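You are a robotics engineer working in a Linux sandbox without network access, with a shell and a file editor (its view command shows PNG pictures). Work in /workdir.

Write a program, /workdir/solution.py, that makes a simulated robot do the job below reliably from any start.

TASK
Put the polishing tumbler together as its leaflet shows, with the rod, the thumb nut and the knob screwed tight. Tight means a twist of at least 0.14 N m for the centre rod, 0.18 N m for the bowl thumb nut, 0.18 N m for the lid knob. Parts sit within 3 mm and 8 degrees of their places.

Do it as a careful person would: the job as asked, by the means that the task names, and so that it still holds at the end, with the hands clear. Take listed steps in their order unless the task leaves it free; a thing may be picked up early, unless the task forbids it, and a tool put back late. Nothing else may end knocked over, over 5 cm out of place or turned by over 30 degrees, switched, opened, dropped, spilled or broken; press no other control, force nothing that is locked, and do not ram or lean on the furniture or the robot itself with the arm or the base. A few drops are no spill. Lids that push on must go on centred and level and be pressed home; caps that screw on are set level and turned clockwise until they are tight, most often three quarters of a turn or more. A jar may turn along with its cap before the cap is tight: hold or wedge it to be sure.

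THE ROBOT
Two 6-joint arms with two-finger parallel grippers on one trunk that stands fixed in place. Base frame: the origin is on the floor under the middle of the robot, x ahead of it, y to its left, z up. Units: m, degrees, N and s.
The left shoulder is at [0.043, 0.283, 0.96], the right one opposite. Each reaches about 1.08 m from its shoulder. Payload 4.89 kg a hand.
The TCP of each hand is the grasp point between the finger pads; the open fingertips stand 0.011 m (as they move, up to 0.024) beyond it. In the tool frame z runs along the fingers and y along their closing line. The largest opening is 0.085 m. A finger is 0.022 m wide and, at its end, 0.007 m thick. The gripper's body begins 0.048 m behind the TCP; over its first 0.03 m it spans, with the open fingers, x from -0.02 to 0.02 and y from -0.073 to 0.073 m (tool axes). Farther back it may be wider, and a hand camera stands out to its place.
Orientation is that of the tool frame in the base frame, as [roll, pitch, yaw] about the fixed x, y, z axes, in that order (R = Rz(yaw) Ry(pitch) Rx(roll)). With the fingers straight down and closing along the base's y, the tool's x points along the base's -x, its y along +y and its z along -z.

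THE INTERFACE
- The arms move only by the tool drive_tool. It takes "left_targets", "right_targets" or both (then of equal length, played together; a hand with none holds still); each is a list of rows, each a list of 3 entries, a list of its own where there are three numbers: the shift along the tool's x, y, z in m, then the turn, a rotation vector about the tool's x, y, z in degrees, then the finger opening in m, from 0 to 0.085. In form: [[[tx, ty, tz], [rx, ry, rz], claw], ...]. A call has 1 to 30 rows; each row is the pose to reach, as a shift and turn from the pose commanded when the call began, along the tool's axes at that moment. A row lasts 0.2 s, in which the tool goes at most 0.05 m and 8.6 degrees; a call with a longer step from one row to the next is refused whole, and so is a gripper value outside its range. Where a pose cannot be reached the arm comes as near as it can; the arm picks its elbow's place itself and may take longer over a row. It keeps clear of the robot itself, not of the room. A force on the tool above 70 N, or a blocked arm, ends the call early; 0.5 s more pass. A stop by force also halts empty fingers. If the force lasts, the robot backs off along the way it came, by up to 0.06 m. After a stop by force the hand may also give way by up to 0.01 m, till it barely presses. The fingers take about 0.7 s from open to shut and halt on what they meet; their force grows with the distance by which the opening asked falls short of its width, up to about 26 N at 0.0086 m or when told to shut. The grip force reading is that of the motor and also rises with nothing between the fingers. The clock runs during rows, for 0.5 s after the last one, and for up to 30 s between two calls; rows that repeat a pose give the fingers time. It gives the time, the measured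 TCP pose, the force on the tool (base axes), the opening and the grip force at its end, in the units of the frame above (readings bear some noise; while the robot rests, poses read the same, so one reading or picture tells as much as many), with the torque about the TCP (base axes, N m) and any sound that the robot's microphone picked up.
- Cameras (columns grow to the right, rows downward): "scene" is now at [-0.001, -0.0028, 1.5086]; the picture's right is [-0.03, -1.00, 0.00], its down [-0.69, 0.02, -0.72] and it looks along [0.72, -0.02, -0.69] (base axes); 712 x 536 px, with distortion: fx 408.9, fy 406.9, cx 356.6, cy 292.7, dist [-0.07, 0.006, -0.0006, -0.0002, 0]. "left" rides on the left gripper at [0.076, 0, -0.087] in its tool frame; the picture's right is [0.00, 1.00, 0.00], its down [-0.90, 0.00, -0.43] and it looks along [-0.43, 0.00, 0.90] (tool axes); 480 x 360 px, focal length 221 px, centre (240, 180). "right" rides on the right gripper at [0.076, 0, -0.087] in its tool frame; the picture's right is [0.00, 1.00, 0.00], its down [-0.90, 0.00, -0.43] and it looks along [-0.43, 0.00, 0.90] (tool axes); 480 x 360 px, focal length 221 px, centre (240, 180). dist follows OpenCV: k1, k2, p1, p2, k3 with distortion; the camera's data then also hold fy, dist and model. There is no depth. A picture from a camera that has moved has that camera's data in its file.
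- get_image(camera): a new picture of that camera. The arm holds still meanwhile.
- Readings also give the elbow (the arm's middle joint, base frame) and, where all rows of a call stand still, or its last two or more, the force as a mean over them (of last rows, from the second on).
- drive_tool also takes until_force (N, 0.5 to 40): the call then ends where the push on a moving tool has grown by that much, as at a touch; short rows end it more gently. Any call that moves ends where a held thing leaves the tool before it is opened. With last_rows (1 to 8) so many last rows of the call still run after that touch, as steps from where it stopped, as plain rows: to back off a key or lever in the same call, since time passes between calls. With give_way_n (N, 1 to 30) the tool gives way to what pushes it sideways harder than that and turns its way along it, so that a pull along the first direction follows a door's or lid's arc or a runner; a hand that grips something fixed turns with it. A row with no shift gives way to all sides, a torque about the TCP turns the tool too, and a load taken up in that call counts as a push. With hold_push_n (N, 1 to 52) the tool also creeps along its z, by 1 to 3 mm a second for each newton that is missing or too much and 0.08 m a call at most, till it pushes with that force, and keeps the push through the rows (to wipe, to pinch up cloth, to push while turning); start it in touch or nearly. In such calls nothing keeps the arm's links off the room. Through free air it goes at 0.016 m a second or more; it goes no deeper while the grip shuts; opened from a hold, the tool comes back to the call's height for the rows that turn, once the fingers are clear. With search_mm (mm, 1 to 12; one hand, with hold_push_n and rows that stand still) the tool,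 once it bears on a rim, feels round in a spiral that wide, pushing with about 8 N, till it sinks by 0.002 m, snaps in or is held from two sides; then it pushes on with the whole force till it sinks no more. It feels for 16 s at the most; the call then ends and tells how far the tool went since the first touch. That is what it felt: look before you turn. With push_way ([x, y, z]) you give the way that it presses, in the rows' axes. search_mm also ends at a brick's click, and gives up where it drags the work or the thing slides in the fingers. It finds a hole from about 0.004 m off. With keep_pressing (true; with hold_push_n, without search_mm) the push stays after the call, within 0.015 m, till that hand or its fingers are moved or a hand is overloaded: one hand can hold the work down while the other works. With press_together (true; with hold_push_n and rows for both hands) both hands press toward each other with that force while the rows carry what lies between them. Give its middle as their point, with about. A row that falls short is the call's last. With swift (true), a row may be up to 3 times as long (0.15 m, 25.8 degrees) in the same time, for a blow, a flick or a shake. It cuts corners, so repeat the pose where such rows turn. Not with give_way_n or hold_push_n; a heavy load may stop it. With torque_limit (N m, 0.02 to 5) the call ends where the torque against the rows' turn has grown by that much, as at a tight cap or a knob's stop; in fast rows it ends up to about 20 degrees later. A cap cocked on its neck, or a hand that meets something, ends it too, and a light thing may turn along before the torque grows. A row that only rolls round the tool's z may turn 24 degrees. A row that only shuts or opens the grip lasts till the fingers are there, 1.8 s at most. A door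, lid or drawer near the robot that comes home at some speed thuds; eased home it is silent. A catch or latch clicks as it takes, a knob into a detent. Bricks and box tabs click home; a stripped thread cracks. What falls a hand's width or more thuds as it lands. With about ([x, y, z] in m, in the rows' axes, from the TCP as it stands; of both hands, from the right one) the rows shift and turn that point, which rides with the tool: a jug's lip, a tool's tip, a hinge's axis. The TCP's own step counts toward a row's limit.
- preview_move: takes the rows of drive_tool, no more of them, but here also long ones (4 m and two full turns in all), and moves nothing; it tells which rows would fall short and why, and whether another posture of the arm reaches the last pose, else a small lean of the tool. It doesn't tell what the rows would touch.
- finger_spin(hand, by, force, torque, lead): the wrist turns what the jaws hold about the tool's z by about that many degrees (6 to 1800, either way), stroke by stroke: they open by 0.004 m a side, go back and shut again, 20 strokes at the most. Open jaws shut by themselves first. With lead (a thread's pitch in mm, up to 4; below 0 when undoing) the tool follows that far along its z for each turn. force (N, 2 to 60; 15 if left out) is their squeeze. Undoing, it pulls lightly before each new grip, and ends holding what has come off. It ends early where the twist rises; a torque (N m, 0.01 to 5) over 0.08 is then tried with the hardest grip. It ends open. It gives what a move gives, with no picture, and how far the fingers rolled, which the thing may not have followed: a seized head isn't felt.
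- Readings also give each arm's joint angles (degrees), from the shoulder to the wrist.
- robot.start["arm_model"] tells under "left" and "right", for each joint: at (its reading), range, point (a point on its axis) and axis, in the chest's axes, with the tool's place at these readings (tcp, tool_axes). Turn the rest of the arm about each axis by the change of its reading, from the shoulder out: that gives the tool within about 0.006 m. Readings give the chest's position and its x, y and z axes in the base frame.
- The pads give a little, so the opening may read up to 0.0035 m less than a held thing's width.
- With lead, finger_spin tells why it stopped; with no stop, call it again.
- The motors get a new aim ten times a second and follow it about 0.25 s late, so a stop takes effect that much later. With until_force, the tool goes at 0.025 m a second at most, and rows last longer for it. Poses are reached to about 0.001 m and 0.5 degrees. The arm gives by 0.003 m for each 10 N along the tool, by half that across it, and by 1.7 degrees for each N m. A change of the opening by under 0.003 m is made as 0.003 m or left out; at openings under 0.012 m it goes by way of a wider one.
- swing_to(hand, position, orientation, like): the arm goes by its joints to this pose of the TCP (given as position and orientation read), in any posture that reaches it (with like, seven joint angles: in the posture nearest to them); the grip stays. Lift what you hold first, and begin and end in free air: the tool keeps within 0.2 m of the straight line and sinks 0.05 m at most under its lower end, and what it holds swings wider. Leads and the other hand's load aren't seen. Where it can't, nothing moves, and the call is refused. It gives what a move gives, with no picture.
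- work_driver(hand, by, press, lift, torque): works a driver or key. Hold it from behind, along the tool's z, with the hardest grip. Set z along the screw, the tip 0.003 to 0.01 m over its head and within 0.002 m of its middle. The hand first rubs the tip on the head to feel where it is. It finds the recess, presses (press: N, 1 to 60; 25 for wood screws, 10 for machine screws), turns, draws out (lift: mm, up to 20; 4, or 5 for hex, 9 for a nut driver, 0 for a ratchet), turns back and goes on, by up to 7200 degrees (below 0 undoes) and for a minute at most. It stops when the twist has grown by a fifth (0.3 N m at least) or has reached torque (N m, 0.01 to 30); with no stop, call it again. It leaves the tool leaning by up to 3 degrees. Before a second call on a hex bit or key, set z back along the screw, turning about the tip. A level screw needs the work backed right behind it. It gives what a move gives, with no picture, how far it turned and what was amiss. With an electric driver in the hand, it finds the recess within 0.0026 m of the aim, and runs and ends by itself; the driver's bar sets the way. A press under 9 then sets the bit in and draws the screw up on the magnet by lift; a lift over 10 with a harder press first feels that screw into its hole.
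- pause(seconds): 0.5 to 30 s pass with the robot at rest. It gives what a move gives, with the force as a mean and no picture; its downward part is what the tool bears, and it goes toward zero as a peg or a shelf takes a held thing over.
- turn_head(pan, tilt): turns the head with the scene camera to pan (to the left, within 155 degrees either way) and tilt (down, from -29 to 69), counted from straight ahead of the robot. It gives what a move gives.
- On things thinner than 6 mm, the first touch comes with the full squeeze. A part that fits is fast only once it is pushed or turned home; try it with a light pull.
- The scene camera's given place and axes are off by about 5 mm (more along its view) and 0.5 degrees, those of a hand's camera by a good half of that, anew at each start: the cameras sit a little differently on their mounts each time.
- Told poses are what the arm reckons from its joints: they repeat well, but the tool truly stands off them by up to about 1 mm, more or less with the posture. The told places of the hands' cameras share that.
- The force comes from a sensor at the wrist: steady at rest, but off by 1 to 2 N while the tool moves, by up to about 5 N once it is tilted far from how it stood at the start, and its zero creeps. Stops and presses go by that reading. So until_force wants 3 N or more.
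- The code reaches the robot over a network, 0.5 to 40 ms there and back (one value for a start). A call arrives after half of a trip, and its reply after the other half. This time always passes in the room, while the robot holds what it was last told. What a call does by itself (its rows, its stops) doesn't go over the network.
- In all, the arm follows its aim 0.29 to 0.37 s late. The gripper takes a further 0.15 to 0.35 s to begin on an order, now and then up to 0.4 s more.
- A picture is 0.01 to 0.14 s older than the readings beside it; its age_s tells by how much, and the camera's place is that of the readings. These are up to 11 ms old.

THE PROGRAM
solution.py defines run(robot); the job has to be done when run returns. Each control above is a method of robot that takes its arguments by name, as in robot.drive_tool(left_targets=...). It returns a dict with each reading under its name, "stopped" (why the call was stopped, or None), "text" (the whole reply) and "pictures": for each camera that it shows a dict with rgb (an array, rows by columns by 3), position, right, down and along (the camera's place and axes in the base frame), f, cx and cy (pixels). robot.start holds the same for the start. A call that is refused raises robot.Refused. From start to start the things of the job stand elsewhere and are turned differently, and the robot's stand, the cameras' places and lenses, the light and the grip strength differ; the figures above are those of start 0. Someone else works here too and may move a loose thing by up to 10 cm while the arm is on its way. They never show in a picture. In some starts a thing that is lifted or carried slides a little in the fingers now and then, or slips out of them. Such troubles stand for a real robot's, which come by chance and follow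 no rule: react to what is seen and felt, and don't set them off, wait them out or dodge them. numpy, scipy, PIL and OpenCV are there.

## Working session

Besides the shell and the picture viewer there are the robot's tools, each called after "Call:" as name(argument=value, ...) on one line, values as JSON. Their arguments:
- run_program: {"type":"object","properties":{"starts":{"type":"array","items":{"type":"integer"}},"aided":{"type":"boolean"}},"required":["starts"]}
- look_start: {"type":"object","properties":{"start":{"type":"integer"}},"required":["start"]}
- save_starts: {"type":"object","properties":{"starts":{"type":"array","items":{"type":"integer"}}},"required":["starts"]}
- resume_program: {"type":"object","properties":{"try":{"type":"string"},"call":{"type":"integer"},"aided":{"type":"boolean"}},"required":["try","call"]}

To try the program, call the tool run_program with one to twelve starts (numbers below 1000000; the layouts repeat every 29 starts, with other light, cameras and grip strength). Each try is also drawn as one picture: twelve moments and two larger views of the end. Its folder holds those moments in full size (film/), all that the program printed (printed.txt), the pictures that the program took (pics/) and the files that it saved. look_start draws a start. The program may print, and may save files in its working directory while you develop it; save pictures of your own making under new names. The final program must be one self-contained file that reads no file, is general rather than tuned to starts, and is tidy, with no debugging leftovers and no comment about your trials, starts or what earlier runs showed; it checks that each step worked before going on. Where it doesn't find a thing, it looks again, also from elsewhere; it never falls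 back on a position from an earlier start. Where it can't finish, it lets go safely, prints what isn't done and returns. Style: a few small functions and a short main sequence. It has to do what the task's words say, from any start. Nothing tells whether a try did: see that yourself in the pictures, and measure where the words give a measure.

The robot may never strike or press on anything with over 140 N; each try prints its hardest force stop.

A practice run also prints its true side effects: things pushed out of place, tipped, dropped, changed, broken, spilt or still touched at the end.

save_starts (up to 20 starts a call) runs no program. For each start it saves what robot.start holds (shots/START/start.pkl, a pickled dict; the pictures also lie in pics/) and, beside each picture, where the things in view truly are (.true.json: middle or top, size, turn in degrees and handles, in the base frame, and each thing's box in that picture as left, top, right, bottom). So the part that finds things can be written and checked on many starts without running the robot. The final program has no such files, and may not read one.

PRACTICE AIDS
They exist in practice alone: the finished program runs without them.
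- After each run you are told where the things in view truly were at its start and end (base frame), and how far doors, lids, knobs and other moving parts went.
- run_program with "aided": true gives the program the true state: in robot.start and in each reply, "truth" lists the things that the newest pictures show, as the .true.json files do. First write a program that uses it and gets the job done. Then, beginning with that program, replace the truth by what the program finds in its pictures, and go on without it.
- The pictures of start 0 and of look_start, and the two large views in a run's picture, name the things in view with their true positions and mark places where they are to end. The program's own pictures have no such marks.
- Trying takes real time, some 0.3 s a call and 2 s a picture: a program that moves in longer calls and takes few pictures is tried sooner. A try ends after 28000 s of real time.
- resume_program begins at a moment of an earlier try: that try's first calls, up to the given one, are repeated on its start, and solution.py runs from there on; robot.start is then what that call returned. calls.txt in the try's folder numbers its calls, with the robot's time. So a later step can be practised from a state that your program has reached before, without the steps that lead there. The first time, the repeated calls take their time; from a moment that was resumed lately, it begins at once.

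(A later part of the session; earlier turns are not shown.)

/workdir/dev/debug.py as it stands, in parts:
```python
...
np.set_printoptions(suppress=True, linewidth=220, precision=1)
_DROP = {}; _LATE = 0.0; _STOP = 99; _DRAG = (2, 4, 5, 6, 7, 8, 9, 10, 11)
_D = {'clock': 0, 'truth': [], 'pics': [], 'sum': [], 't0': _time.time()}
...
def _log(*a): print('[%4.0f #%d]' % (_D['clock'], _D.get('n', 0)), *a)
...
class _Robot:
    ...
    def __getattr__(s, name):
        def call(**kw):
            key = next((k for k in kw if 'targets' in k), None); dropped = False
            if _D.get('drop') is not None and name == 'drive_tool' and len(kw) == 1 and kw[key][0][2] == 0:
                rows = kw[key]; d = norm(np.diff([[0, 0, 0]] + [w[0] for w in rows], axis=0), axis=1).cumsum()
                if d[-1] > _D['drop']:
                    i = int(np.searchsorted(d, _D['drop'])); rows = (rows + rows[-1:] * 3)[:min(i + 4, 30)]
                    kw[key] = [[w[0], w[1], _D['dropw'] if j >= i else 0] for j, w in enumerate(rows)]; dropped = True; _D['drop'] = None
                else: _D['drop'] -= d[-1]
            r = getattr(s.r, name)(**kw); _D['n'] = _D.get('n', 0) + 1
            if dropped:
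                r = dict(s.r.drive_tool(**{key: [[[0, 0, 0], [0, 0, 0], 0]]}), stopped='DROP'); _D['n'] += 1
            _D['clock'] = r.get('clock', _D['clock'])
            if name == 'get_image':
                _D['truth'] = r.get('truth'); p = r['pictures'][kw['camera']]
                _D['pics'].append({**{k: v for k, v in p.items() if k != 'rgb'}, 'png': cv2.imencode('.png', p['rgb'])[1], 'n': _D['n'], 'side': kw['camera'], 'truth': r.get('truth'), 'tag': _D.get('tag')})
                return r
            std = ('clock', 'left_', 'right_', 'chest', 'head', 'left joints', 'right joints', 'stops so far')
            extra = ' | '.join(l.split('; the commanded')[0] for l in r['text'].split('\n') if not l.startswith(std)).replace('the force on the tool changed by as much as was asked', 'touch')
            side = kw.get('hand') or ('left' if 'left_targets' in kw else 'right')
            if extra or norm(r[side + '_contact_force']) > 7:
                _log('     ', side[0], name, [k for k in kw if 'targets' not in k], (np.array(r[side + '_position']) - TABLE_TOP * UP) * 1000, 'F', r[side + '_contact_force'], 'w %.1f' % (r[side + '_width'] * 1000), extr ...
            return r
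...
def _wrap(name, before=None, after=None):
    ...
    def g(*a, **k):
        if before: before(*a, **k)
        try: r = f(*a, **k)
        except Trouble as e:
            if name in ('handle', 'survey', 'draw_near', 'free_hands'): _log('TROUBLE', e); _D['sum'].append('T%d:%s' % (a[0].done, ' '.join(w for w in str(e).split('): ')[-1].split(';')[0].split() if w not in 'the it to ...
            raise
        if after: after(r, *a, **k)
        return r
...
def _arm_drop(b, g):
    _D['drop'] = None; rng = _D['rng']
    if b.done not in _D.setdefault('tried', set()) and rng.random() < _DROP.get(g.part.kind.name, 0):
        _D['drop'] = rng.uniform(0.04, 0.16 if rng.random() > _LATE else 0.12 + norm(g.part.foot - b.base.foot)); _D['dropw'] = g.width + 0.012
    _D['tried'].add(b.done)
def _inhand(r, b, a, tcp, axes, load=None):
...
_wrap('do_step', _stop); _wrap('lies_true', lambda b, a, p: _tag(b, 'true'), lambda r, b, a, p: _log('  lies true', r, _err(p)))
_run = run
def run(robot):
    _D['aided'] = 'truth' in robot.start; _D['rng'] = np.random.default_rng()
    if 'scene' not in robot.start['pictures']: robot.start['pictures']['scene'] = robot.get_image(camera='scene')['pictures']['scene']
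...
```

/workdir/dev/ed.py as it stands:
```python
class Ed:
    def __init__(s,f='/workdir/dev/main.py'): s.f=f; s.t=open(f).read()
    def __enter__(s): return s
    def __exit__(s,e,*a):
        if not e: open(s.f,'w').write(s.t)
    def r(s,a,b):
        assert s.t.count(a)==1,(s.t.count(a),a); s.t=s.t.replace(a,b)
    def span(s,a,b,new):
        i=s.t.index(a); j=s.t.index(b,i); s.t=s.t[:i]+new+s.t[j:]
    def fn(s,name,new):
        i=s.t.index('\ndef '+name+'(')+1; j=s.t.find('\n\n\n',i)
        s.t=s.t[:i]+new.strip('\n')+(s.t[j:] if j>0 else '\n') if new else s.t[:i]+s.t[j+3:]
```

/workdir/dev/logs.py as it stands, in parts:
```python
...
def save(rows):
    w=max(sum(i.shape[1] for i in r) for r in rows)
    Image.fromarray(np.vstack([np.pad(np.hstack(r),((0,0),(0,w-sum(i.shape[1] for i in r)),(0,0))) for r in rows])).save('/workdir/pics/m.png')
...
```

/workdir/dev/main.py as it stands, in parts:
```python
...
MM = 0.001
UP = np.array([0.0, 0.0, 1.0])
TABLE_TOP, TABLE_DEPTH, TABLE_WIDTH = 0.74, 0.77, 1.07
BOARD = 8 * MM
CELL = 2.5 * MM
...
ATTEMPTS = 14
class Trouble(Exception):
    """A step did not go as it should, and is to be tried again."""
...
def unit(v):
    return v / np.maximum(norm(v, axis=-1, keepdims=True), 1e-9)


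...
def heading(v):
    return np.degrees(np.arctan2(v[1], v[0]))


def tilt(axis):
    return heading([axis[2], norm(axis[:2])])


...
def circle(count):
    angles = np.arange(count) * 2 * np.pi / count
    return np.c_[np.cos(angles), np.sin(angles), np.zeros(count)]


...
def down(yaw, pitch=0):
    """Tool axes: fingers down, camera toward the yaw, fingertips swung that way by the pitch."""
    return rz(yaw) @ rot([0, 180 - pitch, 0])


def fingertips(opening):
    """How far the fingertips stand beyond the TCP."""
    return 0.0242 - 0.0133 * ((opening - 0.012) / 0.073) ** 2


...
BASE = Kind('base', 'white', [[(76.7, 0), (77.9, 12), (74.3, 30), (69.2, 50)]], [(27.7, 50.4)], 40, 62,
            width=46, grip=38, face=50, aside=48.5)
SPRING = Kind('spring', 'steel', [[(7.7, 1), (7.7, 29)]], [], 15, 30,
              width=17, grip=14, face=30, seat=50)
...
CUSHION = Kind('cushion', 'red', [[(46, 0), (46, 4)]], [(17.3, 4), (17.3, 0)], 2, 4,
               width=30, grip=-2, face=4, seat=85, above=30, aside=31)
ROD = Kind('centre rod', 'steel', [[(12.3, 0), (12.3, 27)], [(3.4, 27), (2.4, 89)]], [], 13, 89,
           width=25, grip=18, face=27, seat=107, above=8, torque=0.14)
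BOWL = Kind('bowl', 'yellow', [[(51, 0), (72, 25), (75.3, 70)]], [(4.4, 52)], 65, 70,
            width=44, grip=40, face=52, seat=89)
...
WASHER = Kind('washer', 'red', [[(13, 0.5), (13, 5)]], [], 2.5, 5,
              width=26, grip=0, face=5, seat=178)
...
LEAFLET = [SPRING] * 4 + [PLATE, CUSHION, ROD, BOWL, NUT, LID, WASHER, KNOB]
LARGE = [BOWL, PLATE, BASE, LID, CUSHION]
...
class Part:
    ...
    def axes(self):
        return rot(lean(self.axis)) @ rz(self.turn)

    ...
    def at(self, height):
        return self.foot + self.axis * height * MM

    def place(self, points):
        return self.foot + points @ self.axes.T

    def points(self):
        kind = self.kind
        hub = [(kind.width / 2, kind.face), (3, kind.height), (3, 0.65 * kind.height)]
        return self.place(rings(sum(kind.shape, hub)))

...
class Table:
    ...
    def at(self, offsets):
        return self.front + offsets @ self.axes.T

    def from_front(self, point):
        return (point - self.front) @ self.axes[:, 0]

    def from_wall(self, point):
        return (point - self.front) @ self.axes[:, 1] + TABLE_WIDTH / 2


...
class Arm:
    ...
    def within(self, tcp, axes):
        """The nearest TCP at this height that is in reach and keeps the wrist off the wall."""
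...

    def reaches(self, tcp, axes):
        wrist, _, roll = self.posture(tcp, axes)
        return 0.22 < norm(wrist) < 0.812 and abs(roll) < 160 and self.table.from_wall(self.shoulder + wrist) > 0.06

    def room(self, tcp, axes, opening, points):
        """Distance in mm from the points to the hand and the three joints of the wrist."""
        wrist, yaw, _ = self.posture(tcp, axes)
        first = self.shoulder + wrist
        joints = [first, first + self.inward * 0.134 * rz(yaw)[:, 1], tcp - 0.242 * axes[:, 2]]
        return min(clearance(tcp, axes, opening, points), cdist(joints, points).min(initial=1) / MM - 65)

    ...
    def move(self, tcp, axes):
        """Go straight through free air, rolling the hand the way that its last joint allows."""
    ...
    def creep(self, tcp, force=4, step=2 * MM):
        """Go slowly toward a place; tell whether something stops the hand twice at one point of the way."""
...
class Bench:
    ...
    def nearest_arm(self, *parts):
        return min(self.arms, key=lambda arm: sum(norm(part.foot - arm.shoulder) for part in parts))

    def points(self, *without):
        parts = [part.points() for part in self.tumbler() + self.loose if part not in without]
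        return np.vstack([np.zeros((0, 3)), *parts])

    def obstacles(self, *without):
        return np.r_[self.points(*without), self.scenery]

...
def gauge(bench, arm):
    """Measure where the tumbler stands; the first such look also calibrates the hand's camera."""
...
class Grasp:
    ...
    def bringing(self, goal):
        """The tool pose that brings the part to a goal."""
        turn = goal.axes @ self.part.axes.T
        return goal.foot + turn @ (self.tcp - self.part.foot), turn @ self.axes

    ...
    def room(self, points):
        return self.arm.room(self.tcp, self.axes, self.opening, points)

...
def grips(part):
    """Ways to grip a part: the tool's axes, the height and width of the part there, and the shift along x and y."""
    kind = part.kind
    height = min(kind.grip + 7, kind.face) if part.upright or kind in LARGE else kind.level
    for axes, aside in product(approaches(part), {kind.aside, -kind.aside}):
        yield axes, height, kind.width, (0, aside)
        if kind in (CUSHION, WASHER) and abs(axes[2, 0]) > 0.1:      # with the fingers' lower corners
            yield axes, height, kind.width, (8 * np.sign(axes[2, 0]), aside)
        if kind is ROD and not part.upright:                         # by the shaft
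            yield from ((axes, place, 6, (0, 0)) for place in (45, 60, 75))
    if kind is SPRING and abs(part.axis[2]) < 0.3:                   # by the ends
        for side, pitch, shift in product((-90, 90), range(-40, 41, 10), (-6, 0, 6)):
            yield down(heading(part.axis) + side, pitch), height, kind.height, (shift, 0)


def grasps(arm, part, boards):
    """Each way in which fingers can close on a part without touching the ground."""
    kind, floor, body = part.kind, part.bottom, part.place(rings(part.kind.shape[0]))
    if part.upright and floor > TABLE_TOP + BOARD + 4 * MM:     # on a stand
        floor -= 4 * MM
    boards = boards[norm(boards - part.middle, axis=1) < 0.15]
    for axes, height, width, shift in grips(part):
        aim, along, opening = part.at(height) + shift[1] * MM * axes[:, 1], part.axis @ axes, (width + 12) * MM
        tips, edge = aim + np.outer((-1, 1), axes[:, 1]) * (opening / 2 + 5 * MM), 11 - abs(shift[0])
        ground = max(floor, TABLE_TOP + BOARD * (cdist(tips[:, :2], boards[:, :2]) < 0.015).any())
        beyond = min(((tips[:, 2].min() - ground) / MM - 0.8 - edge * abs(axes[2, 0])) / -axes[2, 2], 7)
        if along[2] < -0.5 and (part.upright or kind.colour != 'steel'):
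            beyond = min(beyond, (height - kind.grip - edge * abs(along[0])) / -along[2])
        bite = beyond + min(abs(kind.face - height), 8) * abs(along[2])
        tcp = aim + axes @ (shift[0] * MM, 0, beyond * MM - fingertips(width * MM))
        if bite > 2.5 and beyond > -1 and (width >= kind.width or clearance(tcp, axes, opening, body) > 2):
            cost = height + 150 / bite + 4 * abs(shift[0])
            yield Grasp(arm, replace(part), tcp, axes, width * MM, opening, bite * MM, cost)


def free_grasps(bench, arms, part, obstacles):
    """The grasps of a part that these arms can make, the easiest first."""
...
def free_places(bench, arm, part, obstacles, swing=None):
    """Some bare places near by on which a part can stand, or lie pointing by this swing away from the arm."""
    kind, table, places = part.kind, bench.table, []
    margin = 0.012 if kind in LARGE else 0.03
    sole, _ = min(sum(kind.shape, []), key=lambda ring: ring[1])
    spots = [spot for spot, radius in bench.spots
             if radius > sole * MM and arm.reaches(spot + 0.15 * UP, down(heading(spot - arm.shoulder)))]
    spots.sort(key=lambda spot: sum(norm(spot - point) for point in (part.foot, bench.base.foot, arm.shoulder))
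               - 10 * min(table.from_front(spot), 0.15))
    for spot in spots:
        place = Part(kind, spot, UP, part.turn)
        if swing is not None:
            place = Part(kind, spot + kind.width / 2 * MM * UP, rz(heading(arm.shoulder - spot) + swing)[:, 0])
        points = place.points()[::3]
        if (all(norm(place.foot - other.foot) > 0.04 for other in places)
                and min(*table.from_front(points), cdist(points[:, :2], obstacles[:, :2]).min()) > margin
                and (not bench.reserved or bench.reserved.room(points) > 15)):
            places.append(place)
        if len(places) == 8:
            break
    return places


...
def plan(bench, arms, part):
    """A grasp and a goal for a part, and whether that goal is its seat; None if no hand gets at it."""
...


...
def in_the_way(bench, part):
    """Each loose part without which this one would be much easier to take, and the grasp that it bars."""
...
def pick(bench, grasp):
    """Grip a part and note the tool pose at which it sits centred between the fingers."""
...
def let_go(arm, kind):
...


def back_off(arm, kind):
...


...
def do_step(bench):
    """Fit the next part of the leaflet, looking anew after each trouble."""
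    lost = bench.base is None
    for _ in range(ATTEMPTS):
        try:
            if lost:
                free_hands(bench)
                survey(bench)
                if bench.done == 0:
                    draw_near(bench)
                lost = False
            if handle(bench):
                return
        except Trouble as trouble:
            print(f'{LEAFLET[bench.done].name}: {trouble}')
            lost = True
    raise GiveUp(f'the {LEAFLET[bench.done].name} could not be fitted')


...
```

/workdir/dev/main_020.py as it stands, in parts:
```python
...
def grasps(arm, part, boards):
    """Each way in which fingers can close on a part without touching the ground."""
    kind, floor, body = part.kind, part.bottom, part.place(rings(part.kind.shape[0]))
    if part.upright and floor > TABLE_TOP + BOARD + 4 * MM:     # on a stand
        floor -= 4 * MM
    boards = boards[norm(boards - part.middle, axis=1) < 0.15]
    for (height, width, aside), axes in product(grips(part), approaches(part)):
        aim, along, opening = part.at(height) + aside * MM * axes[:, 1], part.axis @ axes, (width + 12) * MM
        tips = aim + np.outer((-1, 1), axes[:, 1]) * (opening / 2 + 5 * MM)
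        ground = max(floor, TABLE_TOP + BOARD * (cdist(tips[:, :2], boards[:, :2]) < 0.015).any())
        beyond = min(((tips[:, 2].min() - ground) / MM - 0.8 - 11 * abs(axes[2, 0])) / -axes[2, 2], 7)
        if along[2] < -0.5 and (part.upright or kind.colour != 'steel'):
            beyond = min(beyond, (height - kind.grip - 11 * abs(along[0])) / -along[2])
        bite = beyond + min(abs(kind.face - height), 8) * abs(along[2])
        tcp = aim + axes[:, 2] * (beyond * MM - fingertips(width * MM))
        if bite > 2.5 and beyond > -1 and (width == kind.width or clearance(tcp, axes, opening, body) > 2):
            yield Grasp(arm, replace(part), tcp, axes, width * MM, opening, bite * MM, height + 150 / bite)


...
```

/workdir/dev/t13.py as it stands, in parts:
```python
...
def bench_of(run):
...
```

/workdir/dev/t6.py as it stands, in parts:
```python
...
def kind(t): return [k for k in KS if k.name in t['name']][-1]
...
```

```bash
cd /workdir; cat dev/mc1.txt dev/mc2.txt; for s in 100 65 62; do echo == $s; grep -v "survey\|in hand\|lowered\|inserted\|seat \|touch$" runs/026_start$s/printed.txt | awk '/TROUBLE the tumbler/{exit} 1' | grep "gauge\|until_force\|TROUBLE\|FELT\|on post" | sed 's/tilt 0 hd 0//; s/mount.*//; s/sc 0.00//' | cut -c1-130 | grep -v "on post True\|FELT spring"; done | head -130
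```

```text
start58 centre rod [1013 -349  760] hd 22 tilt 90 wall 226 reach 957 near 25  NONE 10s
start59 cushion [777 313 742] hd 0 tilt 0 wall 958 reach 725 near 280  NONE 0s
start61 centre rod [1137 -428  752] hd 80 tilt 90 wall 157 reach 1077 near 73  NONE 2s
start61 centre rod [1105 -300  752] hd 57 tilt 90 wall 285 reach 1052 near 39  NONE 2s
start33 washer [ 188 -674  742] hd 0 tilt 0 wall 132 reach 285 near 134  NONE 1s
start63 washer [ 727 -422  742] hd 0 tilt 0 wall 169 reach 667 near 14  NONE 0s
start63 washer [ 649 -334  742] hd 0 tilt 0 wall 256 reach 595 near 122  NONE 0s
{'spring': [0, 24], 'motor plate': [0, 24], 'cushion': [1, 24], 'centre rod': [3, 24], 'bowl': [0, 24], 'thumb nut': [0, 24], 'lid': [0, 24], 'washer': [3, 24], 'knob': [0, 24]}
start65 centre rod [1040 -295  752] hd 83 tilt 90 wall 299 reach 988 near 5  NONE 5s
start69 washer [ 651 -389  742] hd 0 tilt 0 wall 201 reach 592 near 93  NONE 0s
start71 spring [878  54 748] hd 100 tilt 90 wall 702 reach 897 near 37  NONE 1s
start72 washer [ 656 -324  742] hd 0 tilt 0 wall 275 reach 604 near 100  NONE 0s
start73 washer [ 688 -431  742] hd 0 tilt 0 wall 159 reach 628 near 102  NONE 0s
{'spring': [1, 24], 'motor plate': [0, 24], 'cushion': [0, 24], 'centre rod': [1, 24], 'bowl': [0, 24], 'thumb nut': [0, 24], 'lid': [0, 24], 'washer': [3, 24], 'knob': [0, 24]}
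== 100
[  57 #25] gauge right base at [887.3 -70.3   0. ]  turn -34.2  | ERR [ 0.3 -0.3  0. ] tilt 0 turn 56 
[  70 #30]       r drive_tool ['until_force'] [ 822.7 -100.7   59.7] F [10.0, 2.5, 0.5] w 44.1 
[  91 #41] gauge right base at [864.6 -76.7   0. ]  turn -34.5  | ERR [-0.4  0.3  0. ] tilt 0 turn 56 
[ 117 #51] TROUBLE the fingers missed the spring
[ 176 #78] gauge right base at [864.5 -76.5   0. ]  turn -34.5  | ERR [-0.5  0.5  0. ] tilt 0 turn 56 
[ 291 #139] gauge right base at [864.7 -76.5   0. ]  turn -34.5  | ERR [-0.3  0.5  0. ] tilt 0 turn 56 
[ 302 #144]       r drive_tool ['until_force'] [ 808.  -107.1   60.1] F [8.9, 4.2, 2.3] w 44.1 
[ 323 #155] gauge right base at [850.2 -82.5   0. ]  turn -34.5  | ERR [0.2 0.5 0. ] tilt 0 turn 55 
[ 392 #188] gauge left base at [850.5 -82.8   0. ]  turn -34.5  | ERR [0.5 0.2 0. ] tilt 0 turn 55 
[ 472 #223] gauge right base at [850.3 -82.5   0. ]  turn -34.5  | ERR [0.3 0.5 0. ] tilt 0 turn 55 
[ 482 #228]       r drive_tool ['until_force'] [ 794.5 -112.5   59.9] F [6.9, 2.9, 0.2] w 44.1 
[ 504 #239] gauge right base at [836.9 -88.6   0. ]  turn -34.5  | ERR [-0.1  0.4  0. ] tilt 0 turn 54 
[ 525 #247] gauge left base at [837.1 -88.9   0. ]  turn -34.5  | ERR [0.1 0.1 0. ] tilt 0 turn 54 
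[ 577 #269]   FELT motor plate 0.4
[ 611 #285] gauge right motor plate at [836.6 -88.1  30. ]  turn -34.5  | ERR [-0.4 -0.1  0.5] tilt 0 turn 55 
[ 622 #290]       r drive_tool ['until_force'] [824.9 -93.3 115.5] F [14.1, 6.2, 4.3] w 31.5 
[ 641 #301] gauge right motor plate at [830.9 -90.8  30. ]  turn -34.5  | ERR [-0.1  0.2  0.5] tilt 0 turn 55 
[ 693 #323]   FELT cushion 0.1
[ 708 #332] gauge right motor plate at [831.  -90.8  30. ]  turn -34.5  | ERR [-0.   0.2  0.5] tilt 0 turn 55 
[ 719 #337]       r drive_tool ['until_force'] [819.1 -95.8 115.3] F [12.8, 7.0, 4.8] w 31.5 
[ 739 #348] gauge right motor plate at [825.2 -93.   30. ]  turn -34.5  | ERR [0.2 0.  0.5] tilt 0 turn 55 
[1105 #421]   FELT centre rod -0.7
[1121 #430] gauge right motor plate at [823.9 -93.1  30. ]  turn -34.5  | ERR [-0.1 -0.1  0.5] tilt 0 turn 56 
[1126 #434] TROUBLE the fingers met something on their way to the motor plate
[1177 #460] gauge right motor plate at [823.8 -93.2  30. ]  turn -34.5  | ERR [-0.2 -0.2  0.5] tilt 0 turn 56 
[1232 #484]   FELT bowl 0.0
[1250 #493] gauge right bowl at [823.9 -93.5  89. ]  turn -34.5  | ERR [-0.1 -0.5  0. ] tilt 0 turn 61 
[1260 #498]       r drive_tool ['until_force'] [809.9 -98.3 155.6] F [7.9, 7.4, 8.5] w 44.1 
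[1282 #509] gauge right bowl at [825.9 -92.9  89. ]  turn -34.5  | ERR [-0.1  0.1  0. ] tilt 0 turn 60 
[1520 #540]   FELT thumb nut 0.0
[1538 #549] gauge right bowl at [824.9 -93.1  89. ]  turn -34.5  | ERR [-0.1 -0.1  0. ] tilt 0 turn 62 
[1549 #554]       r drive_tool ['until_force'] [811.7 -97.5 157.1] F [7.9, 7.0, 8.3] w 44.1 
[1570 #565] gauge right bowl at [826.3 -93.   89. ]  turn -34.5  | ERR [ 0.3 -0.   0. ] tilt 0 turn 60 
[1620 #587]   FELT lid -0.4
[1637 #596] gauge right lid at [826.  -92.7 153. ]  turn -34.5  | ERR [-0.   0.3  0.5] tilt 0 turn 61 
[1646 #601]       r drive_tool ['until_force'] [810.4 -98.1 191.4] F [6.1, 4.6, 6.5] w 39.9 
== 65
[  56 #25] gauge right base at [870.6  -8.4   0. ]  turn -36.0  | ERR [-0.4 -0.4  0. ] tilt 0 turn 54 
[  70 #30]       r drive_tool ['until_force'] [796.4 -44.1  60. ] F [9.4, 0.3, 0.4] w 43.7 
[  91 #41] gauge right base at [839.4 -20.    0. ]  turn -37.2  | ERR [ 0.4 -0.   0. ] tilt 0 turn 52 
[ 110 #48] gauge left base at [839.4 -19.9   0. ]  turn -37.5  | ERR [0.4 0.1 0. ] tilt 0 turn 52 
[ 190 #88] TROUBLE the fingers missed the spring
[ 252 #116] gauge left base at [839.5 -19.9   0. ]  turn -37.5  | ERR [0.5 0.1 0. ] tilt 0 turn 52 
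[ 320 #149] gauge right base at [839.2 -19.9   0. ]  turn -37.5  | ERR [0.2 0.1 0. ] tilt 0 turn 52 
[ 332 #154]       r drive_tool ['until_force'] [783.5 -50.9  60.4] F [11.0, 4.8, 2.5] w 43.7 
[ 352 #165] gauge right base at [826.8 -26.3   0. ]  turn -37.5  | ERR [-0.2 -0.3  0. ] tilt 0 turn 53 
[ 484 #229] gauge right base at [826.9 -26.3   0. ]  turn -37.5  | ERR [-0.1 -0.3  0. ] tilt 0 turn 53 
[ 496 #234]       r drive_tool ['until_force'] [771.7 -57.3  59.9] F [9.8, 3.1, 0.9] w 43.7 
[ 517 #245] gauge right base at [814.6 -32.6   0. ]  turn -37.5  | ERR [-0.4  0.4  0. ] tilt 0 turn 52 
[ 537 #253] gauge left base at [814.9 -32.5   0. ]  turn -37.5  | ERR [-0.1  0.5  0. ] tilt 0 turn 52 
[ 590 #275]   FELT motor plate 0.1
[ 624 #291] gauge right motor plate at [814.7 -32.4  30. ]  turn -37.5  | ERR [-0.3  0.6  0.5] tilt 0 turn 53 
[ 634 #296]       r drive_tool ['until_force'] [803.1 -38.2 114.4] F [14.3, 6.0, 3.0] w 31.5 
[ 655 #307] gauge right motor plate at [809.2 -35.3  30. ]  turn -37.5  | ERR [ 0.2 -0.3  0.5] tilt 0 turn 52 
[ 675 #314] gauge left motor plate at [809.8 -35.5  30. ]  turn -37.5  | ERR [ 0.8 -0.5  0.5] tilt 0 turn 52 
[ 725 #336]   FELT cushion 0.1
[ 744 #345] gauge right motor plate at [809.3 -35.4  30. ]  turn -37.5  | ERR [0.3 0.6 0.5] tilt 0 turn 52 
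[ 755 #350]       r drive_tool ['until_force'] [798.3 -40.6 115.4] F [15.7, 7.8, 4.6] w 31.5 
[ 775 #361] gauge right motor plate at [804.8 -37.8  30. ]  turn -37.5  | ERR [-0.2  0.2  0.5] tilt 0 turn 52 
[1136 #432]   FELT centre rod -0.8
[1152 #441] gauge right motor plate at [803.4 -38.5  30. ]  turn -37.5  | ERR [-0.6  0.5  0.5] tilt 0 turn 54 
[1158 #445] TROUBLE the fingers met something on their way to the motor plate
[1209 #472] gauge right motor plate at [803.7 -38.6  30. ]  turn -37.5  | ERR [-0.3  0.4  0.5] tilt 0 turn 54 
[1267 #496]   FELT bowl -0.2
[1285 #505] gauge right bowl at [803.8 -38.7  89. ]  turn -37.5  | ERR [-0.2  0.3  0. ] tilt 0 turn 68 
[1296 #510]       r drive_tool ['until_force'] [790.2 -43.4 155.3] F [7.8, 7.9, 7.9] w 43.3 
[1317 #521] gauge right bowl at [797.1 -45.2  89. ]  turn -37.5  | ERR [-0.9 -1.2 -4. ] tilt 4 turn 71 
[1576 #557]   FELT thumb nut -0.4
[1593 #566] gauge right bowl at [803.  -40.7  89. ]  turn -37.5  | ERR [-0.   0.3  0. ] tilt 0 turn 68 
[1604 #571]       r drive_tool ['until_force'] [789.2 -45.2 156.3] F [8.3, 9.6, 7.8] w 43.3 
[1626 #582] gauge right bowl at [796.8 -44.7  89. ]  turn -37.5  | ERR [-1.2 -1.7 -4. ] tilt 4 turn 71 
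[1692 #612]   FELT lid 4.8
[1736 #638] TROUBLE the lid did not go home
== 62
[  53 #24] gauge right base at [ 594.7 -492.5    0. ]  turn -11.8  | ERR [-0.3 -0.5  0. ] tilt 0 turn 79 
[ 168 #85] gauge right base at [ 594.8 -492.7    0. ]  turn -11.8  | ERR [-0.2 -0.7  0. ] tilt 0 turn 79 
[ 180 #90]       r drive_tool ['until_force'] [ 532.1 -491.2   59.7] F [10.4, -1.8, 1.4] w 43.9 
[ 202 #101] gauge right base at [ 580.1 -491.3    0. ]  turn -11.8  | ERR [ 0.1 -0.3  0. ] tilt 0 turn 79 
[ 321 #164] gauge right base at [ 580. -491.    0.]  turn -11.8  | ERR [-0. -0.  0.] tilt 0 turn 79 
[ 333 #169]       r drive_tool ['until_force'] [ 517.2 -489.5   60.3] F [7.7, -1.2, 2.9] w 43.9 
[ 355 #180] gauge right base at [ 565.  -489.3    0. ]  turn -11.8  | ERR [ 0.  -0.3  0. ] tilt 0 turn 79 
[ 408 #202]   FELT motor plate 0.1
[ 439 #217] gauge right motor plate at [ 564.8 -489.2   30. ]  turn -11.8  | ERR [-0.2 -0.2  0.5] tilt 0 turn 79 
[ 449 #222]       r drive_tool ['until_force'] [ 551.9 -487.9  113.7] F [14.1, -0.4, 3.7] w 31.5 
[ 470 #233] gauge right motor plate at [ 557.5 -488.8   30. ]  turn -11.8  | ERR [-0.5  0.2  0.5] tilt 0 turn 78 
[ 523 #255]   FELT cushion 0.0
[ 539 #264] gauge right motor plate at [ 557.6 -488.7   30. ]  turn -11.8  | ERR [-0.4  0.3  0.5] tilt 0 turn 78 
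[ 549 #269]       r drive_tool ['until_force'] [ 545.7 -487.8  115.5] F [15.3, -1.9, 6.5] w 31.5 
[ 570 #280] gauge right motor plate at [ 551.  -488.3   30. ]  turn -11.8  | ERR [-0.  -0.3  0.5] tilt 0 turn 78 
[ 932 #350]   FELT centre rod -1.0
[ 949 #359] gauge right motor plate at [ 551.2 -488.1   30. ]  turn -11.8  | ERR [ 0.2 -0.1  0.5] tilt 0 turn 78 
[ 955 #363] TROUBLE the fingers met something on their way to the motor plate
[ 998 #388] gauge right motor plate at [ 551.  -488.2   30. ]  turn -11.8  | ERR [-0.  -0.2  0.5] tilt 0 turn 78 
[1054 #412]   FELT bowl 0.0
[1070 #421] gauge right bowl at [ 550.8 -488.1   89. ]  turn -11.8  | ERR [-0.2 -0.1  0. ] tilt 0 turn 21 
[1080 #426]       r drive_tool ['until_force'] [ 537.9 -486.1  155.7] F [13.9, -0.4, 12.8] w 43.9 
[1100 #437] gauge right bowl at [ 552.3 -488.2   89. ]  turn -11.8  | ERR [ 0.3 -0.2  0. ] tilt 0 turn 23 
[1336 #467]   FELT thumb nut -0.2
[1353 #476] gauge right bowl at [ 551.2 -487.6   89. ]  turn -11.8  | ERR [ 0.2 -0.6  0. ] tilt 0 turn 24 
[1363 #481]       r drive_tool ['until_force'] [ 538.9 -485.8  156.6] F [14.4, 0.5, 12.8] w 43.7 
[1383 #492] gauge right bowl at [ 542.7 -487.5   89. ]  turn -11.8  | ERR [-2.3 -0.5 -4. ] tilt 4 turn 25 
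[1470 #524] TROUBLE the lid did not go home
[1512 #549] gauge right bowl at [ 551.7 -488.5   89. ]  turn -11.8  | ERR [-0.3 -0.5  0. ] tilt 0 turn 24 
[1564 #573]   FELT lid -0.5
[1581 #582] gauge right lid at [ 552.  -488.3  153. ]  turn -11.8  | ERR [-0.  -0.3  0.5] tilt 0 turn 66 
[1590 #587]       r drive_tool ['until_force'] [ 537.7 -486.2  191.7] F [9.6, 0.5, 9.5] w 39.6 
[1612 #598] gauge right lid at [ 550.5 -489.2  153. ]  turn -11.8  | ERR [-0.5 -0.2  0.5] tilt 0 turn 71 
[1656 #620]   FELT washer -0.2
[1674 #629] gauge right lid at [ 550.7 -489.   153. ]  turn -11.8  | ERR [-0.3 -0.   0.5] tilt 0 turn 71 
[1683 #634]       r drive_tool ['until_force'] [ 536.7 -486.7  192. ] F [8.7, 0.5, 8.7] w 39.1 
[1704 #645] gauge right lid at [ 549.7 -488.8  153. ]  turn -11.8  | ERR [-0.3  0.2  0.5] tilt 0 turn 72 
[1861 #673]   FELT knob -0.1
```

```bash
cd /workdir/dev && cat > e.py <<'E'
from ed import Ed
with Ed() as e:
    e.fn('draw_near','''
def slide(bench, arm, way):
    """Slide the tumbler over the table, by the base's wall or the motor plate's hub."""
    crown = bench.crown()
    handles = free_grasps(bench, [arm], crown, np.vstack([bench.scenery, *(part.points() for part in bench.loose)]))
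    if not handles:
        raise Trouble('no hand gets at the tumbler')
    pick(bench, min(handles, key=lambda grasp: grasp.cost + norm(grasp.tcp - arm.shoulder) / MM))
    arm.creep(arm.tcp + way + 3 * MM * unit(way), force=30, step=3 * MM)
    arm.move(arm.tcp - 2 * MM * unit(way), arm.axes)
    let_go(arm, crown.kind)
    back_off(arm, crown.kind)
    bench.base.foot = bench.base.foot + way


def draw_near(bench):
    """Choose the arm that turns the screws, and bring the tumbler into its reach while it is still low."""
    base = bench.base
    arm = bench.turner = bench.nearest_arm(base, *(part for part in bench.loose if part.kind.torque))
    gauge(bench, arm)
    way = arm.within(base.at(250), down(heading(base.foot - arm.shoulder))) - base.at(250)
    if norm(way) > 3 * MM and bench.done <= LEAFLET.index(ROD):
        slide(bench, arm, way)
        gauge(bench, arm)
''')
    e.r("""        if kind in (CUSHION, WASHER) and abs(axes[2, 0]) > 0.1:      # with the fingers' lower corners
            yield axes, height, kind.width, (8 * np.sign(axes[2, 0]), aside)
        if kind is ROD and not part.upright:                         # by the shaft
""","""        if kind in (CUSHION, WASHER):                   # with the fingers' lower corners
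            yield axes, height, kind.width, (8 if axes[2, 0] > -0.1 else -8, aside)
        if kind is ROD and not part.upright:            # by the shaft
""")
    e.r("abs(part.axis[2]) < 0.3:                   # by","abs(part.axis[2]) < 0.3:      # by")
    e.r("""        tips, edge = aim + np.outer((-1, 1), axes[:, 1]) * (opening / 2 + 5 * MM), 11 - abs(shift[0])
        ground = max(floor, TABLE_TOP + BOARD * (cdist(tips[:, :2], boards[:, :2]) < 0.015).any())
        beyond = min(((tips[:, 2].min() - ground) / MM - 0.8 - edge * abs(axes[2, 0])) / -axes[2, 2], 7)
""","""        tips = aim + np.outer((-1, 1), axes[:, 1]) * (opening / 2 + 5 * MM)
        ground = max(floor, TABLE_TOP + BOARD * (cdist(tips[:, :2], boards[:, :2]) < 0.015).any())
        beyond = min(((tips[:, 2].min() - ground) / MM - 0.8 - 11 * abs(axes[2, 0])) / -axes[2, 2], 7)
""")
    e.r("part.at(height) + shift[1] * MM * axes[:, 1],","part.at(height) + axes[:, :2] @ shift * MM,")
    e.r("(height - kind.grip - edge * abs(along[0]))","(height - kind.grip - (11 - abs(shift[0])) * abs(along[0]))")
    e.r("tcp = aim + axes @ (shift[0] * MM, 0, beyond * MM - fingertips(width * MM))","tcp = aim + axes[:, 2] * (beyond * MM - fingertips(width * MM))")
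    e.r("width=46, grip=38","width=44, grip=38")
with Ed('/workdir/dev/debug.py') as e:
    e.r("_DRAG = (2, 4, 5, 6, 7, 8, 9, 10, 11)","_DRAG = ()")
E
python e.py; cat > t29.py <<'E'
from t13 import *
rows=[]
for run in sys.argv[1:]:
    b=bench_of(run); b.done=6; b.loose=[p for p in b.loose if p.kind in LEAFLET[6:]]; bowl=[p for p in b.loose if p.kind is BOWL][0]; a=b.arms[1]
    P=free_places(b,a,bowl,b.obstacles(bowl)); print(run,[(p.foot*1000).astype(int) for p in P])
    im=np.zeros((310,430,3),np.uint8); px=lambda p:(int(b.table.from_wall(p)/CELL),int(b.table.from_front(p)/CELL))
    for p in b.boards: cv2.circle(im,px(p),2,(90,70,30),-1)
    for s,r in b.spots: cv2.circle(im,px(s),2,(0,255,0) if r>0.051 else (0,90,0),-1)
    for p in b.obstacles(): cv2.circle(im,px(p),0,(255,255,255),-1)
    for p in P: cv2.circle(im,px(p.foot),30,(255,0,0),1)
    rows.append(im)
save([rows])
E
OMP_NUM_THREADS=1 timeout 550 python t29.py 024_start58 024_start65 024_start60
```

```text
024_start58 [array([ 905, -275,  748]), array([ 950, -275,  748])]
024_start65 [array([ 910, -235,  748])]
024_start60 [array([ 491, -724,  748]), array([ 406, -788,  748]), array([ 618, -682,  740]), array([ 661, -661,  740]), array([ 703, -597,  740]), array([ 491, -958,  740]), array([ 194, -809,  740]), array([ 459, -989,  740])]
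```

View /workdir/pics/m.png

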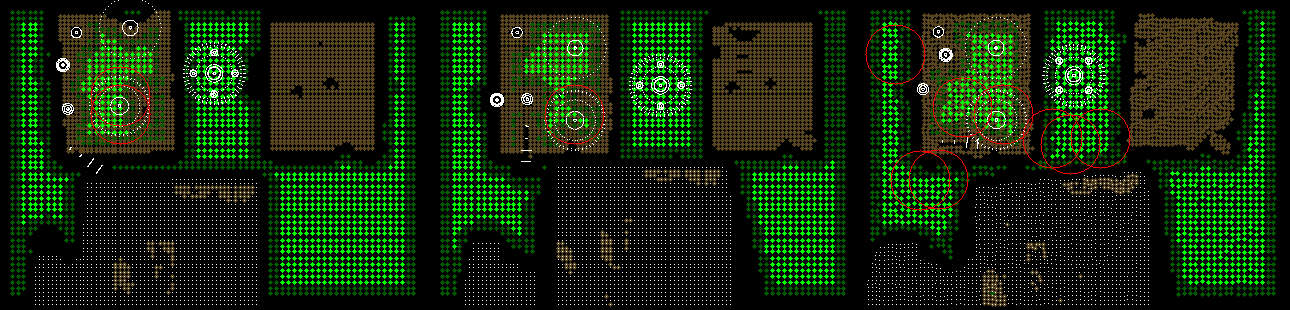

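```bash
cd /workdir/dev && cat > e.py <<'E'
from ed import Ed
with Ed() as e:
    e.r("""    margin = 0.012 if kind in LARGE else 0.03
""","""    margin, stretch = (0.012, 0.1) if kind in LARGE else (0.03, MM)
""")
    e.r("""    spots = [spot for spot, radius in bench.spots
             if radius > sole * MM and arm.reaches(spot + 0.15 * UP, down(heading(spot - arm.shoulder)))]
""","""    spots = [spot for spot, radius in bench.spots if radius > sole * MM and norm(arm.short(spot + 0.15 * UP)) < stretch]
""")
    e.r("""        if (all(norm(place.foot - other.foot) > 0.04 for other in places)
                and min(*table.from_front(points), cdist(points[:, :2], obstacles[:, :2]).min()) > margin
""","""        room = min(*table.from_front(points), *table.from_wall(points), cdist(points[:, :2], obstacles[:, :2]).min())
        if (room > margin and all(norm(place.foot - other.foot) > 0.04 for other in places)
""")
    e.r('''    def reaches(self, tcp, axes):''','''    def short(self, point):
        """The way from a point into the reach of the upright hand."""
        return self.within(point, down(heading(point - self.shoulder))) - point

    def reaches(self, tcp, axes):''')
    e.r("way = arm.within(base.at(250), down(heading(base.foot - arm.shoulder))) - base.at(250)","way = arm.short(base.at(250))")
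    e.r("""                if bench.done == 0:
                    draw_near(bench)
""","""                draw_near(bench)
""")
with Ed('/workdir/dev/debug.py') as e:
    e.r("_LATE = 0.0","_LATE = 1")
    e.r("""    _D['tried'].add(b.done)""","""    _D['tried'].add(b.done); _D['late'] = None
def _arm_late(b, g, p, goal):
    rng = _D['rng']; first = _D.setdefault('first', rng.integers(3, 11))
    if _LATE and b.done >= first and b.done not in _D.setdefault('tried2', set()):
        _D['tried2'].add(b.done); _D['dropw'] = g.width + 0.012
        _D['late'] = (g.arm, g.bringing(goal)[0], rng.uniform(0.005, 0.06 if p.kind is SPRING else 0.14 if p.kind in LARGE else 0.1))
_wrap('insert', _arm_late)""")
    e.r("""            r = getattr(s.r, name)(**kw); _D['n']""","""            if _D.get('late') and name == 'drive_tool' and len(kw) == 1 and kw[key][0][2] == 0:
                a, goal, lim = _D['late']; rows = kw[key]; hit = [norm((a.tcp + a.axes @ w[0] - goal)[:2]) < lim for w in rows]
                if any(hit):
                    i = hit.index(True); rows = (rows + rows[-1:] * 3)[:min(i + 4, 30)]
                    kw[key] = [[w[0], w[1], _D['dropw'] if j >= i else 0] for j, w in enumerate(rows)]; dropped = True; _D['late'] = None; _log('LATE DROP %.0f' % (lim * 1000))
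            r = getattr(s.r, name)(**kw); _D['n']""")
    e.r("_run = run\n","_run = run\nif _LATE: ATTEMPTS = 6\n")
E
python e.py; OMP_NUM_THREADS=1 timeout 550 python t29.py 024_start58 024_start65;  OMP_NUM_THREADS=1 timeout 400 python t13.py all 024_start58 020_start33; cd ..; cat dev/main.py dev/debug.py > solution.py; cd dev
(OMP_NUM_THREADS=1 timeout 3000 python t28.py cushion,rod,washer 10 024_start58 024_start59 024_start60 024_start61 020_start33 024_start63 > mc1.txt 2>&1 &) ; (OMP_NUM_THREADS=1 timeout 3000 python t28.py cushion,rod,washer 10 024_start64 024_start65 024_start69 024_start71 024_start72 024_start73 > mc2.txt 2>&1 &); sleep 1
```

```text
024_start58 [array([ 905, -275,  748]), array([ 950, -275,  748]), array([ 995, -260,  748]), array([ 980, -305,  748]), array([ 995, -485,  740])]
024_start65 [array([ 910, -235,  748]), array([ 940, -204,  748]), array([ 775, -475,  740]), array([ 804, -505,  740]), array([ 970, -475,  740]), array([1015, -475,  740]), array([ 745, -505,  740])]
start58  ring0:l10>10b13 0s | ring0:l0>0b14 1s | ring90:l36>54b6 1s | ring90:l36>54b6 1s | late0:l10>10b13 0s | hion0:l0>0b5 2s | NONE 4s | bowl0:r10>10b10 1s | nut0:r10>10b9 1s | lid0:r0>0b12 1s | sher0:r0>0b4 1s | knob0:r10>10b13 1s
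start33  ring0:r0>0b14 1s | ring0:r0>0b14 1s | ring0:r0>0b14 1s | ring0:r0>0b14 2s | late0:r0>0b14 0s | hion0:r0>0b5 2s | rod90:r0>2(w25 o37 c44)b7[ 505 -901  752] rod90:r36>54(w25 o37 c77)b11[ 516 -890  740] rod0:r0>0(w25 o37 c45)b8 35s | bowl0:r0>0b11 1s | nut0:r0>0b8 1s | lid0:r0>0b12 1s | sher0:r10>10b3 1s | knob0:r0>0b13 1s
```

```bash
cd /workdir/dev && cat > t30.py <<'E'
from t13 import *
for run in sys.argv[1:]:
    b=bench_of(run); b.done=6; b.loose=[p for p in b.loose if p.kind in LEAFLET[6:]]; bowl=[p for p in b.loose if p.kind is BOWL][0]; rod=[p for p in b.loose if p.kind is ROD][0]; a=b.arms[1]
    print(run,rod.foot*1000,heading(rod.axis),tilt(rod.axis),'scenery',b.scenery[cdist(b.scenery,[rod.foot]).argmin()]*1000, 'wall',b.table.from_wall(rod.foot))
    for name,obs in (('none',np.zeros((0,3))),('scenery',b.scenery),('parts',b.points(rod)),('all',b.obstacles(rod))):
        G=free_grasps(b,[a],rod,obs); print(name,len(G),['c%d w%d t%d b%.1f y%.2f rs%.0f rp%.0f'%(g.cost,g.width*1000,tilt(-g.axes[:,2]),g.bite*1000,g.axes[2,1],g.room(b.scenery),g.room(b.points(rod))) for g in G[:4]])
    for o,g in in_the_way(b,rod):
        b.reserved=g; P=free_places(b,a,o,b.obstacles(o)); print(o.kind.name,[(p.foot*1000).astype(int) for p in P],plan(b,[a],o) is not None)
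E
OMP_NUM_THREADS=1 timeout 550 python t30.py 024_start58 020_start29; grep -A30 "TROUBLE the centre rod is not" ../runs/024_start58/printed.txt | grep "pick\|inspect\|in hand" | cut -c1-170
```

```text
024_start58 [1088.1 -326.6  752.5] -126.2280029909023 90.0 scenery [1125. -325.  756.] wall 0.24841680084575568
none 2 ['c129 w25 t26 b3.0 y-0.34 rs21 rp0', 'c136 w25 t26 b3.0 y0.34 rs21 rp0']
scenery 2 ['c130 w25 t26 b3.0 y-0.34 rs21 rp0', 'c137 w25 t26 b3.0 y0.34 rs21 rp0']
parts 0 []
all 0 []
bowl [] False
020_start29 [1089.3 -322.2  752.5] -125.83904720365855 90.0 scenery [1122.2 -324.8  748. ] wall 0.27235236311251193
none 4 ['c110 w25 t30 b4.5 y-0.26 rs22 rp0', 'c116 w25 t30 b4.5 y0.26 rs22 rp0', 'c129 w25 t26 b3.0 y-0.34 rs23 rp0', 'c136 w25 t26 b3.0 y0.34 rs23 rp0']
scenery 4 ['c111 w25 t30 b4.5 y-0.26 rs22 rp0', 'c118 w25 t30 b4.5 y0.26 rs22 rp0', 'c130 w25 t26 b3.0 y-0.34 rs23 rp0', 'c137 w25 t26 b3.0 y0.34 rs23 rp0']
parts 0 []
all 0 []
bowl [array([ 897, -262,  748]), array([ 880, -502,  740]), array([ 775, -501,  740])] True
[ 773 #343] inspect right bowl at [ 932.2 -273.9    8. ] tilt 0 hd 0 turn 0.0 sc 0.78 | ERR [-0.8  0.1  0. ] tilt 0 turn 47
[ 773 #343]   pick tool tilt 0 roll 1 width 44 open 56 bite 12.0 cost 63
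[ 791 #351]   in hand bowl at [ 909.7 -249.8   28.6] tilt 0 hd -0 turn 0.0 sc 0.78 | ERR [-0.3  0.2 -0.4] tilt 0 turn 47 tool tilt 0 yaw -0 w 44.0
[ 829 #363] inspect right centre rod at [1089.9 -325.    12.5] tilt 90 hd -126 turn 0.0 sc 0.57 | ERR [-0.1 -0.1  0.5] tilt 90 turn 10
[ 829 #363]   pick tool tilt 31 roll -61 width 25 open 37 bite 4.5 cost 111
[ 861 #371]   in hand centre rod at [761.   50.1  32.7] tilt 90 hd -116 turn 9.7 sc 0.57 | ERR [0.4 0.2 0.8] tilt 93 turn 41 tool tilt 33 yaw 64 w 24.8
[ 913 #384] inspect right centre rod at [762.9  51.2  12.5] tilt 90 hd -116 turn 15.0 sc 0.68 | ERR [ 0.5  1.1 -0.5] tilt 90 turn 19
[ 913 #384]   pick tool tilt 54 roll 141 width 6 open 18 bite 11.2 cost 163
[ 953 #392]   in hand centre rod at [730.6 -24.1  20.1] tilt 0 hd -123 turn 34.3 sc 0.68 | ERR [-0.5 -1.2 -2.4] tilt 1 turn 61 tool tilt 36 yaw 20 w 7.6
```

```bash
cd /workdir/dev && pkill -f t28.py; cat mc1.txt mc2.txt; cat > e.py <<'E'
from ed import Ed
with Ed() as e:
    e.r("(0.012, 0.1) if kind in LARGE","(0.006, 0.1) if kind in LARGE")
    e.r("bench.reserved.room(points) > 15","bench.reserved.room(points) > 10")
    e.r("""        if kind in (CUSHION, WASHER):                   # with the fingers' lower corners
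            yield axes, height, kind.width, (8 if axes[2, 0] > -0.1 else -8, aside)
        if kind is ROD and not part.upright:            # by the shaft
""","""        if lying_rod or kind in (CUSHION, WASHER):      # with the fingers' lower corners
            yield axes, height, kind.width, (8 if axes[2, 0] > -0.1 else -8, aside)
        if lying_rod:                                   # by the shaft
""")
    e.r("""    kind = part.kind
    height = min(kind.grip + 7""","""    kind, lying_rod = part.kind, part.kind is ROD and not part.upright
    height = min(kind.grip + 7""")
E
python e.py; OMP_NUM_THREADS=1 timeout 550 python t30.py 024_start58 020_start29 014_start29 | cut -c1-220;  OMP_NUM_THREADS=1 timeout 500 python t13.py rod 024_start58 020_start29 014_start29
```

```text
024_start58 [1088.1 -326.6  752.5] -126.2280029909023 90.0 scenery [1125. -325.  756.] wall 0.24841680084575568
none 12 ['c126 w25 t30 b8.6 y-0.26 rs16 rp0', 'c129 w25 t26 b3.0 y-0.34 rs21 rp0', 'c133 w25 t30 b8.6 y0.26 rs16 rp0', 'c136 w25 t26 b3.0 y0.34 rs21 rp0']
scenery 12 ['c129 w25 t30 b8.6 y-0.26 rs16 rp0', 'c130 w25 t26 b3.0 y-0.34 rs21 rp0', 'c136 w25 t30 b8.6 y0.26 rs16 rp0', 'c137 w25 t26 b3.0 y0.34 rs21 rp0']
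parts 0 []
all 0 []
bowl [array([ 890, -275,  748]), array([ 890, -320,  748]), array([ 755, -485,  740])] True
020_start29 [1089.3 -322.2  752.5] -125.83904720365855 90.0 scenery [1122.2 -324.8  748. ] wall 0.27235236311251193
none 16 ['c110 w25 t30 b4.5 y-0.26 rs22 rp0', 'c116 w25 t30 b4.5 y0.26 rs22 rp0', 'c126 w25 t30 b8.6 y-0.26 rs18 rp0', 'c129 w25 t26 b3.0 y-0.34 rs23 rp0']
scenery 16 ['c111 w25 t30 b4.5 y-0.26 rs22 rp0', 'c118 w25 t30 b4.5 y0.26 rs22 rp0', 'c128 w25 t30 b8.6 y-0.26 rs18 rp0', 'c130 w25 t26 b3.0 y-0.34 rs23 rp0']
parts 0 []
all 0 []
bowl [array([ 868, -217,  748]), array([ 897, -247,  748]), array([ 882, -307,  748]), array([ 895, -487,  740]), array([ 775, -501,  740])] True
014_start29 [1090.3 -322.3  752.5] -125.17367825596844 90.0 scenery [1122.2 -324.8  748. ] wall 0.27221402379325743
none 16 ['c110 w25 t30 b4.5 y-0.26 rs21 rp0', 'c116 w25 t30 b4.5 y0.26 rs21 rp0', 'c126 w25 t30 b8.6 y-0.26 rs17 rp0', 'c129 w25 t26 b3.0 y-0.34 rs22 rp0']
scenery 16 ['c111 w25 t30 b4.5 y-0.26 rs21 rp0', 'c118 w25 t30 b4.5 y0.26 rs21 rp0', 'c128 w25 t30 b8.6 y-0.26 rs17 rp0', 'c130 w25 t26 b3.0 y-0.34 rs22 rp0']
parts 0 []
all 0 []
bowl [array([ 868, -217,  748]), array([ 897, -262,  748]), array([ 882, -307,  748]), array([ 895, -487,  740]), array([ 775, -501,  740])] True
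start58  bowl0:r0>0b11[ 890 -275  748] rod90:r27>20(w25 o37 c132)b2[785  69 752] rod90:r45>45(w25 o37 c106)b11[725  69 740] rod0:r0>0(w25 o37 c45)b8 45s
start29  bowl0:r0>0b11[ 882 -307  748] rod90:r27>21(w25 o37 c133)b2[780  68 752] rod90:r45>45(w25 o37 c106)b11[735  83 740] rod0:r0>0(w25 o37 c45)b8 44s
start29  bowl0:r0>0b11[ 882 -307  748] rod90:r31>28(w25 o37 c112)b4[780  68 752] rod90:r45>45(w25 o37 c106)b11[735  83 740] rod0:r0>0(w25 o37 c45)b8 42s
```

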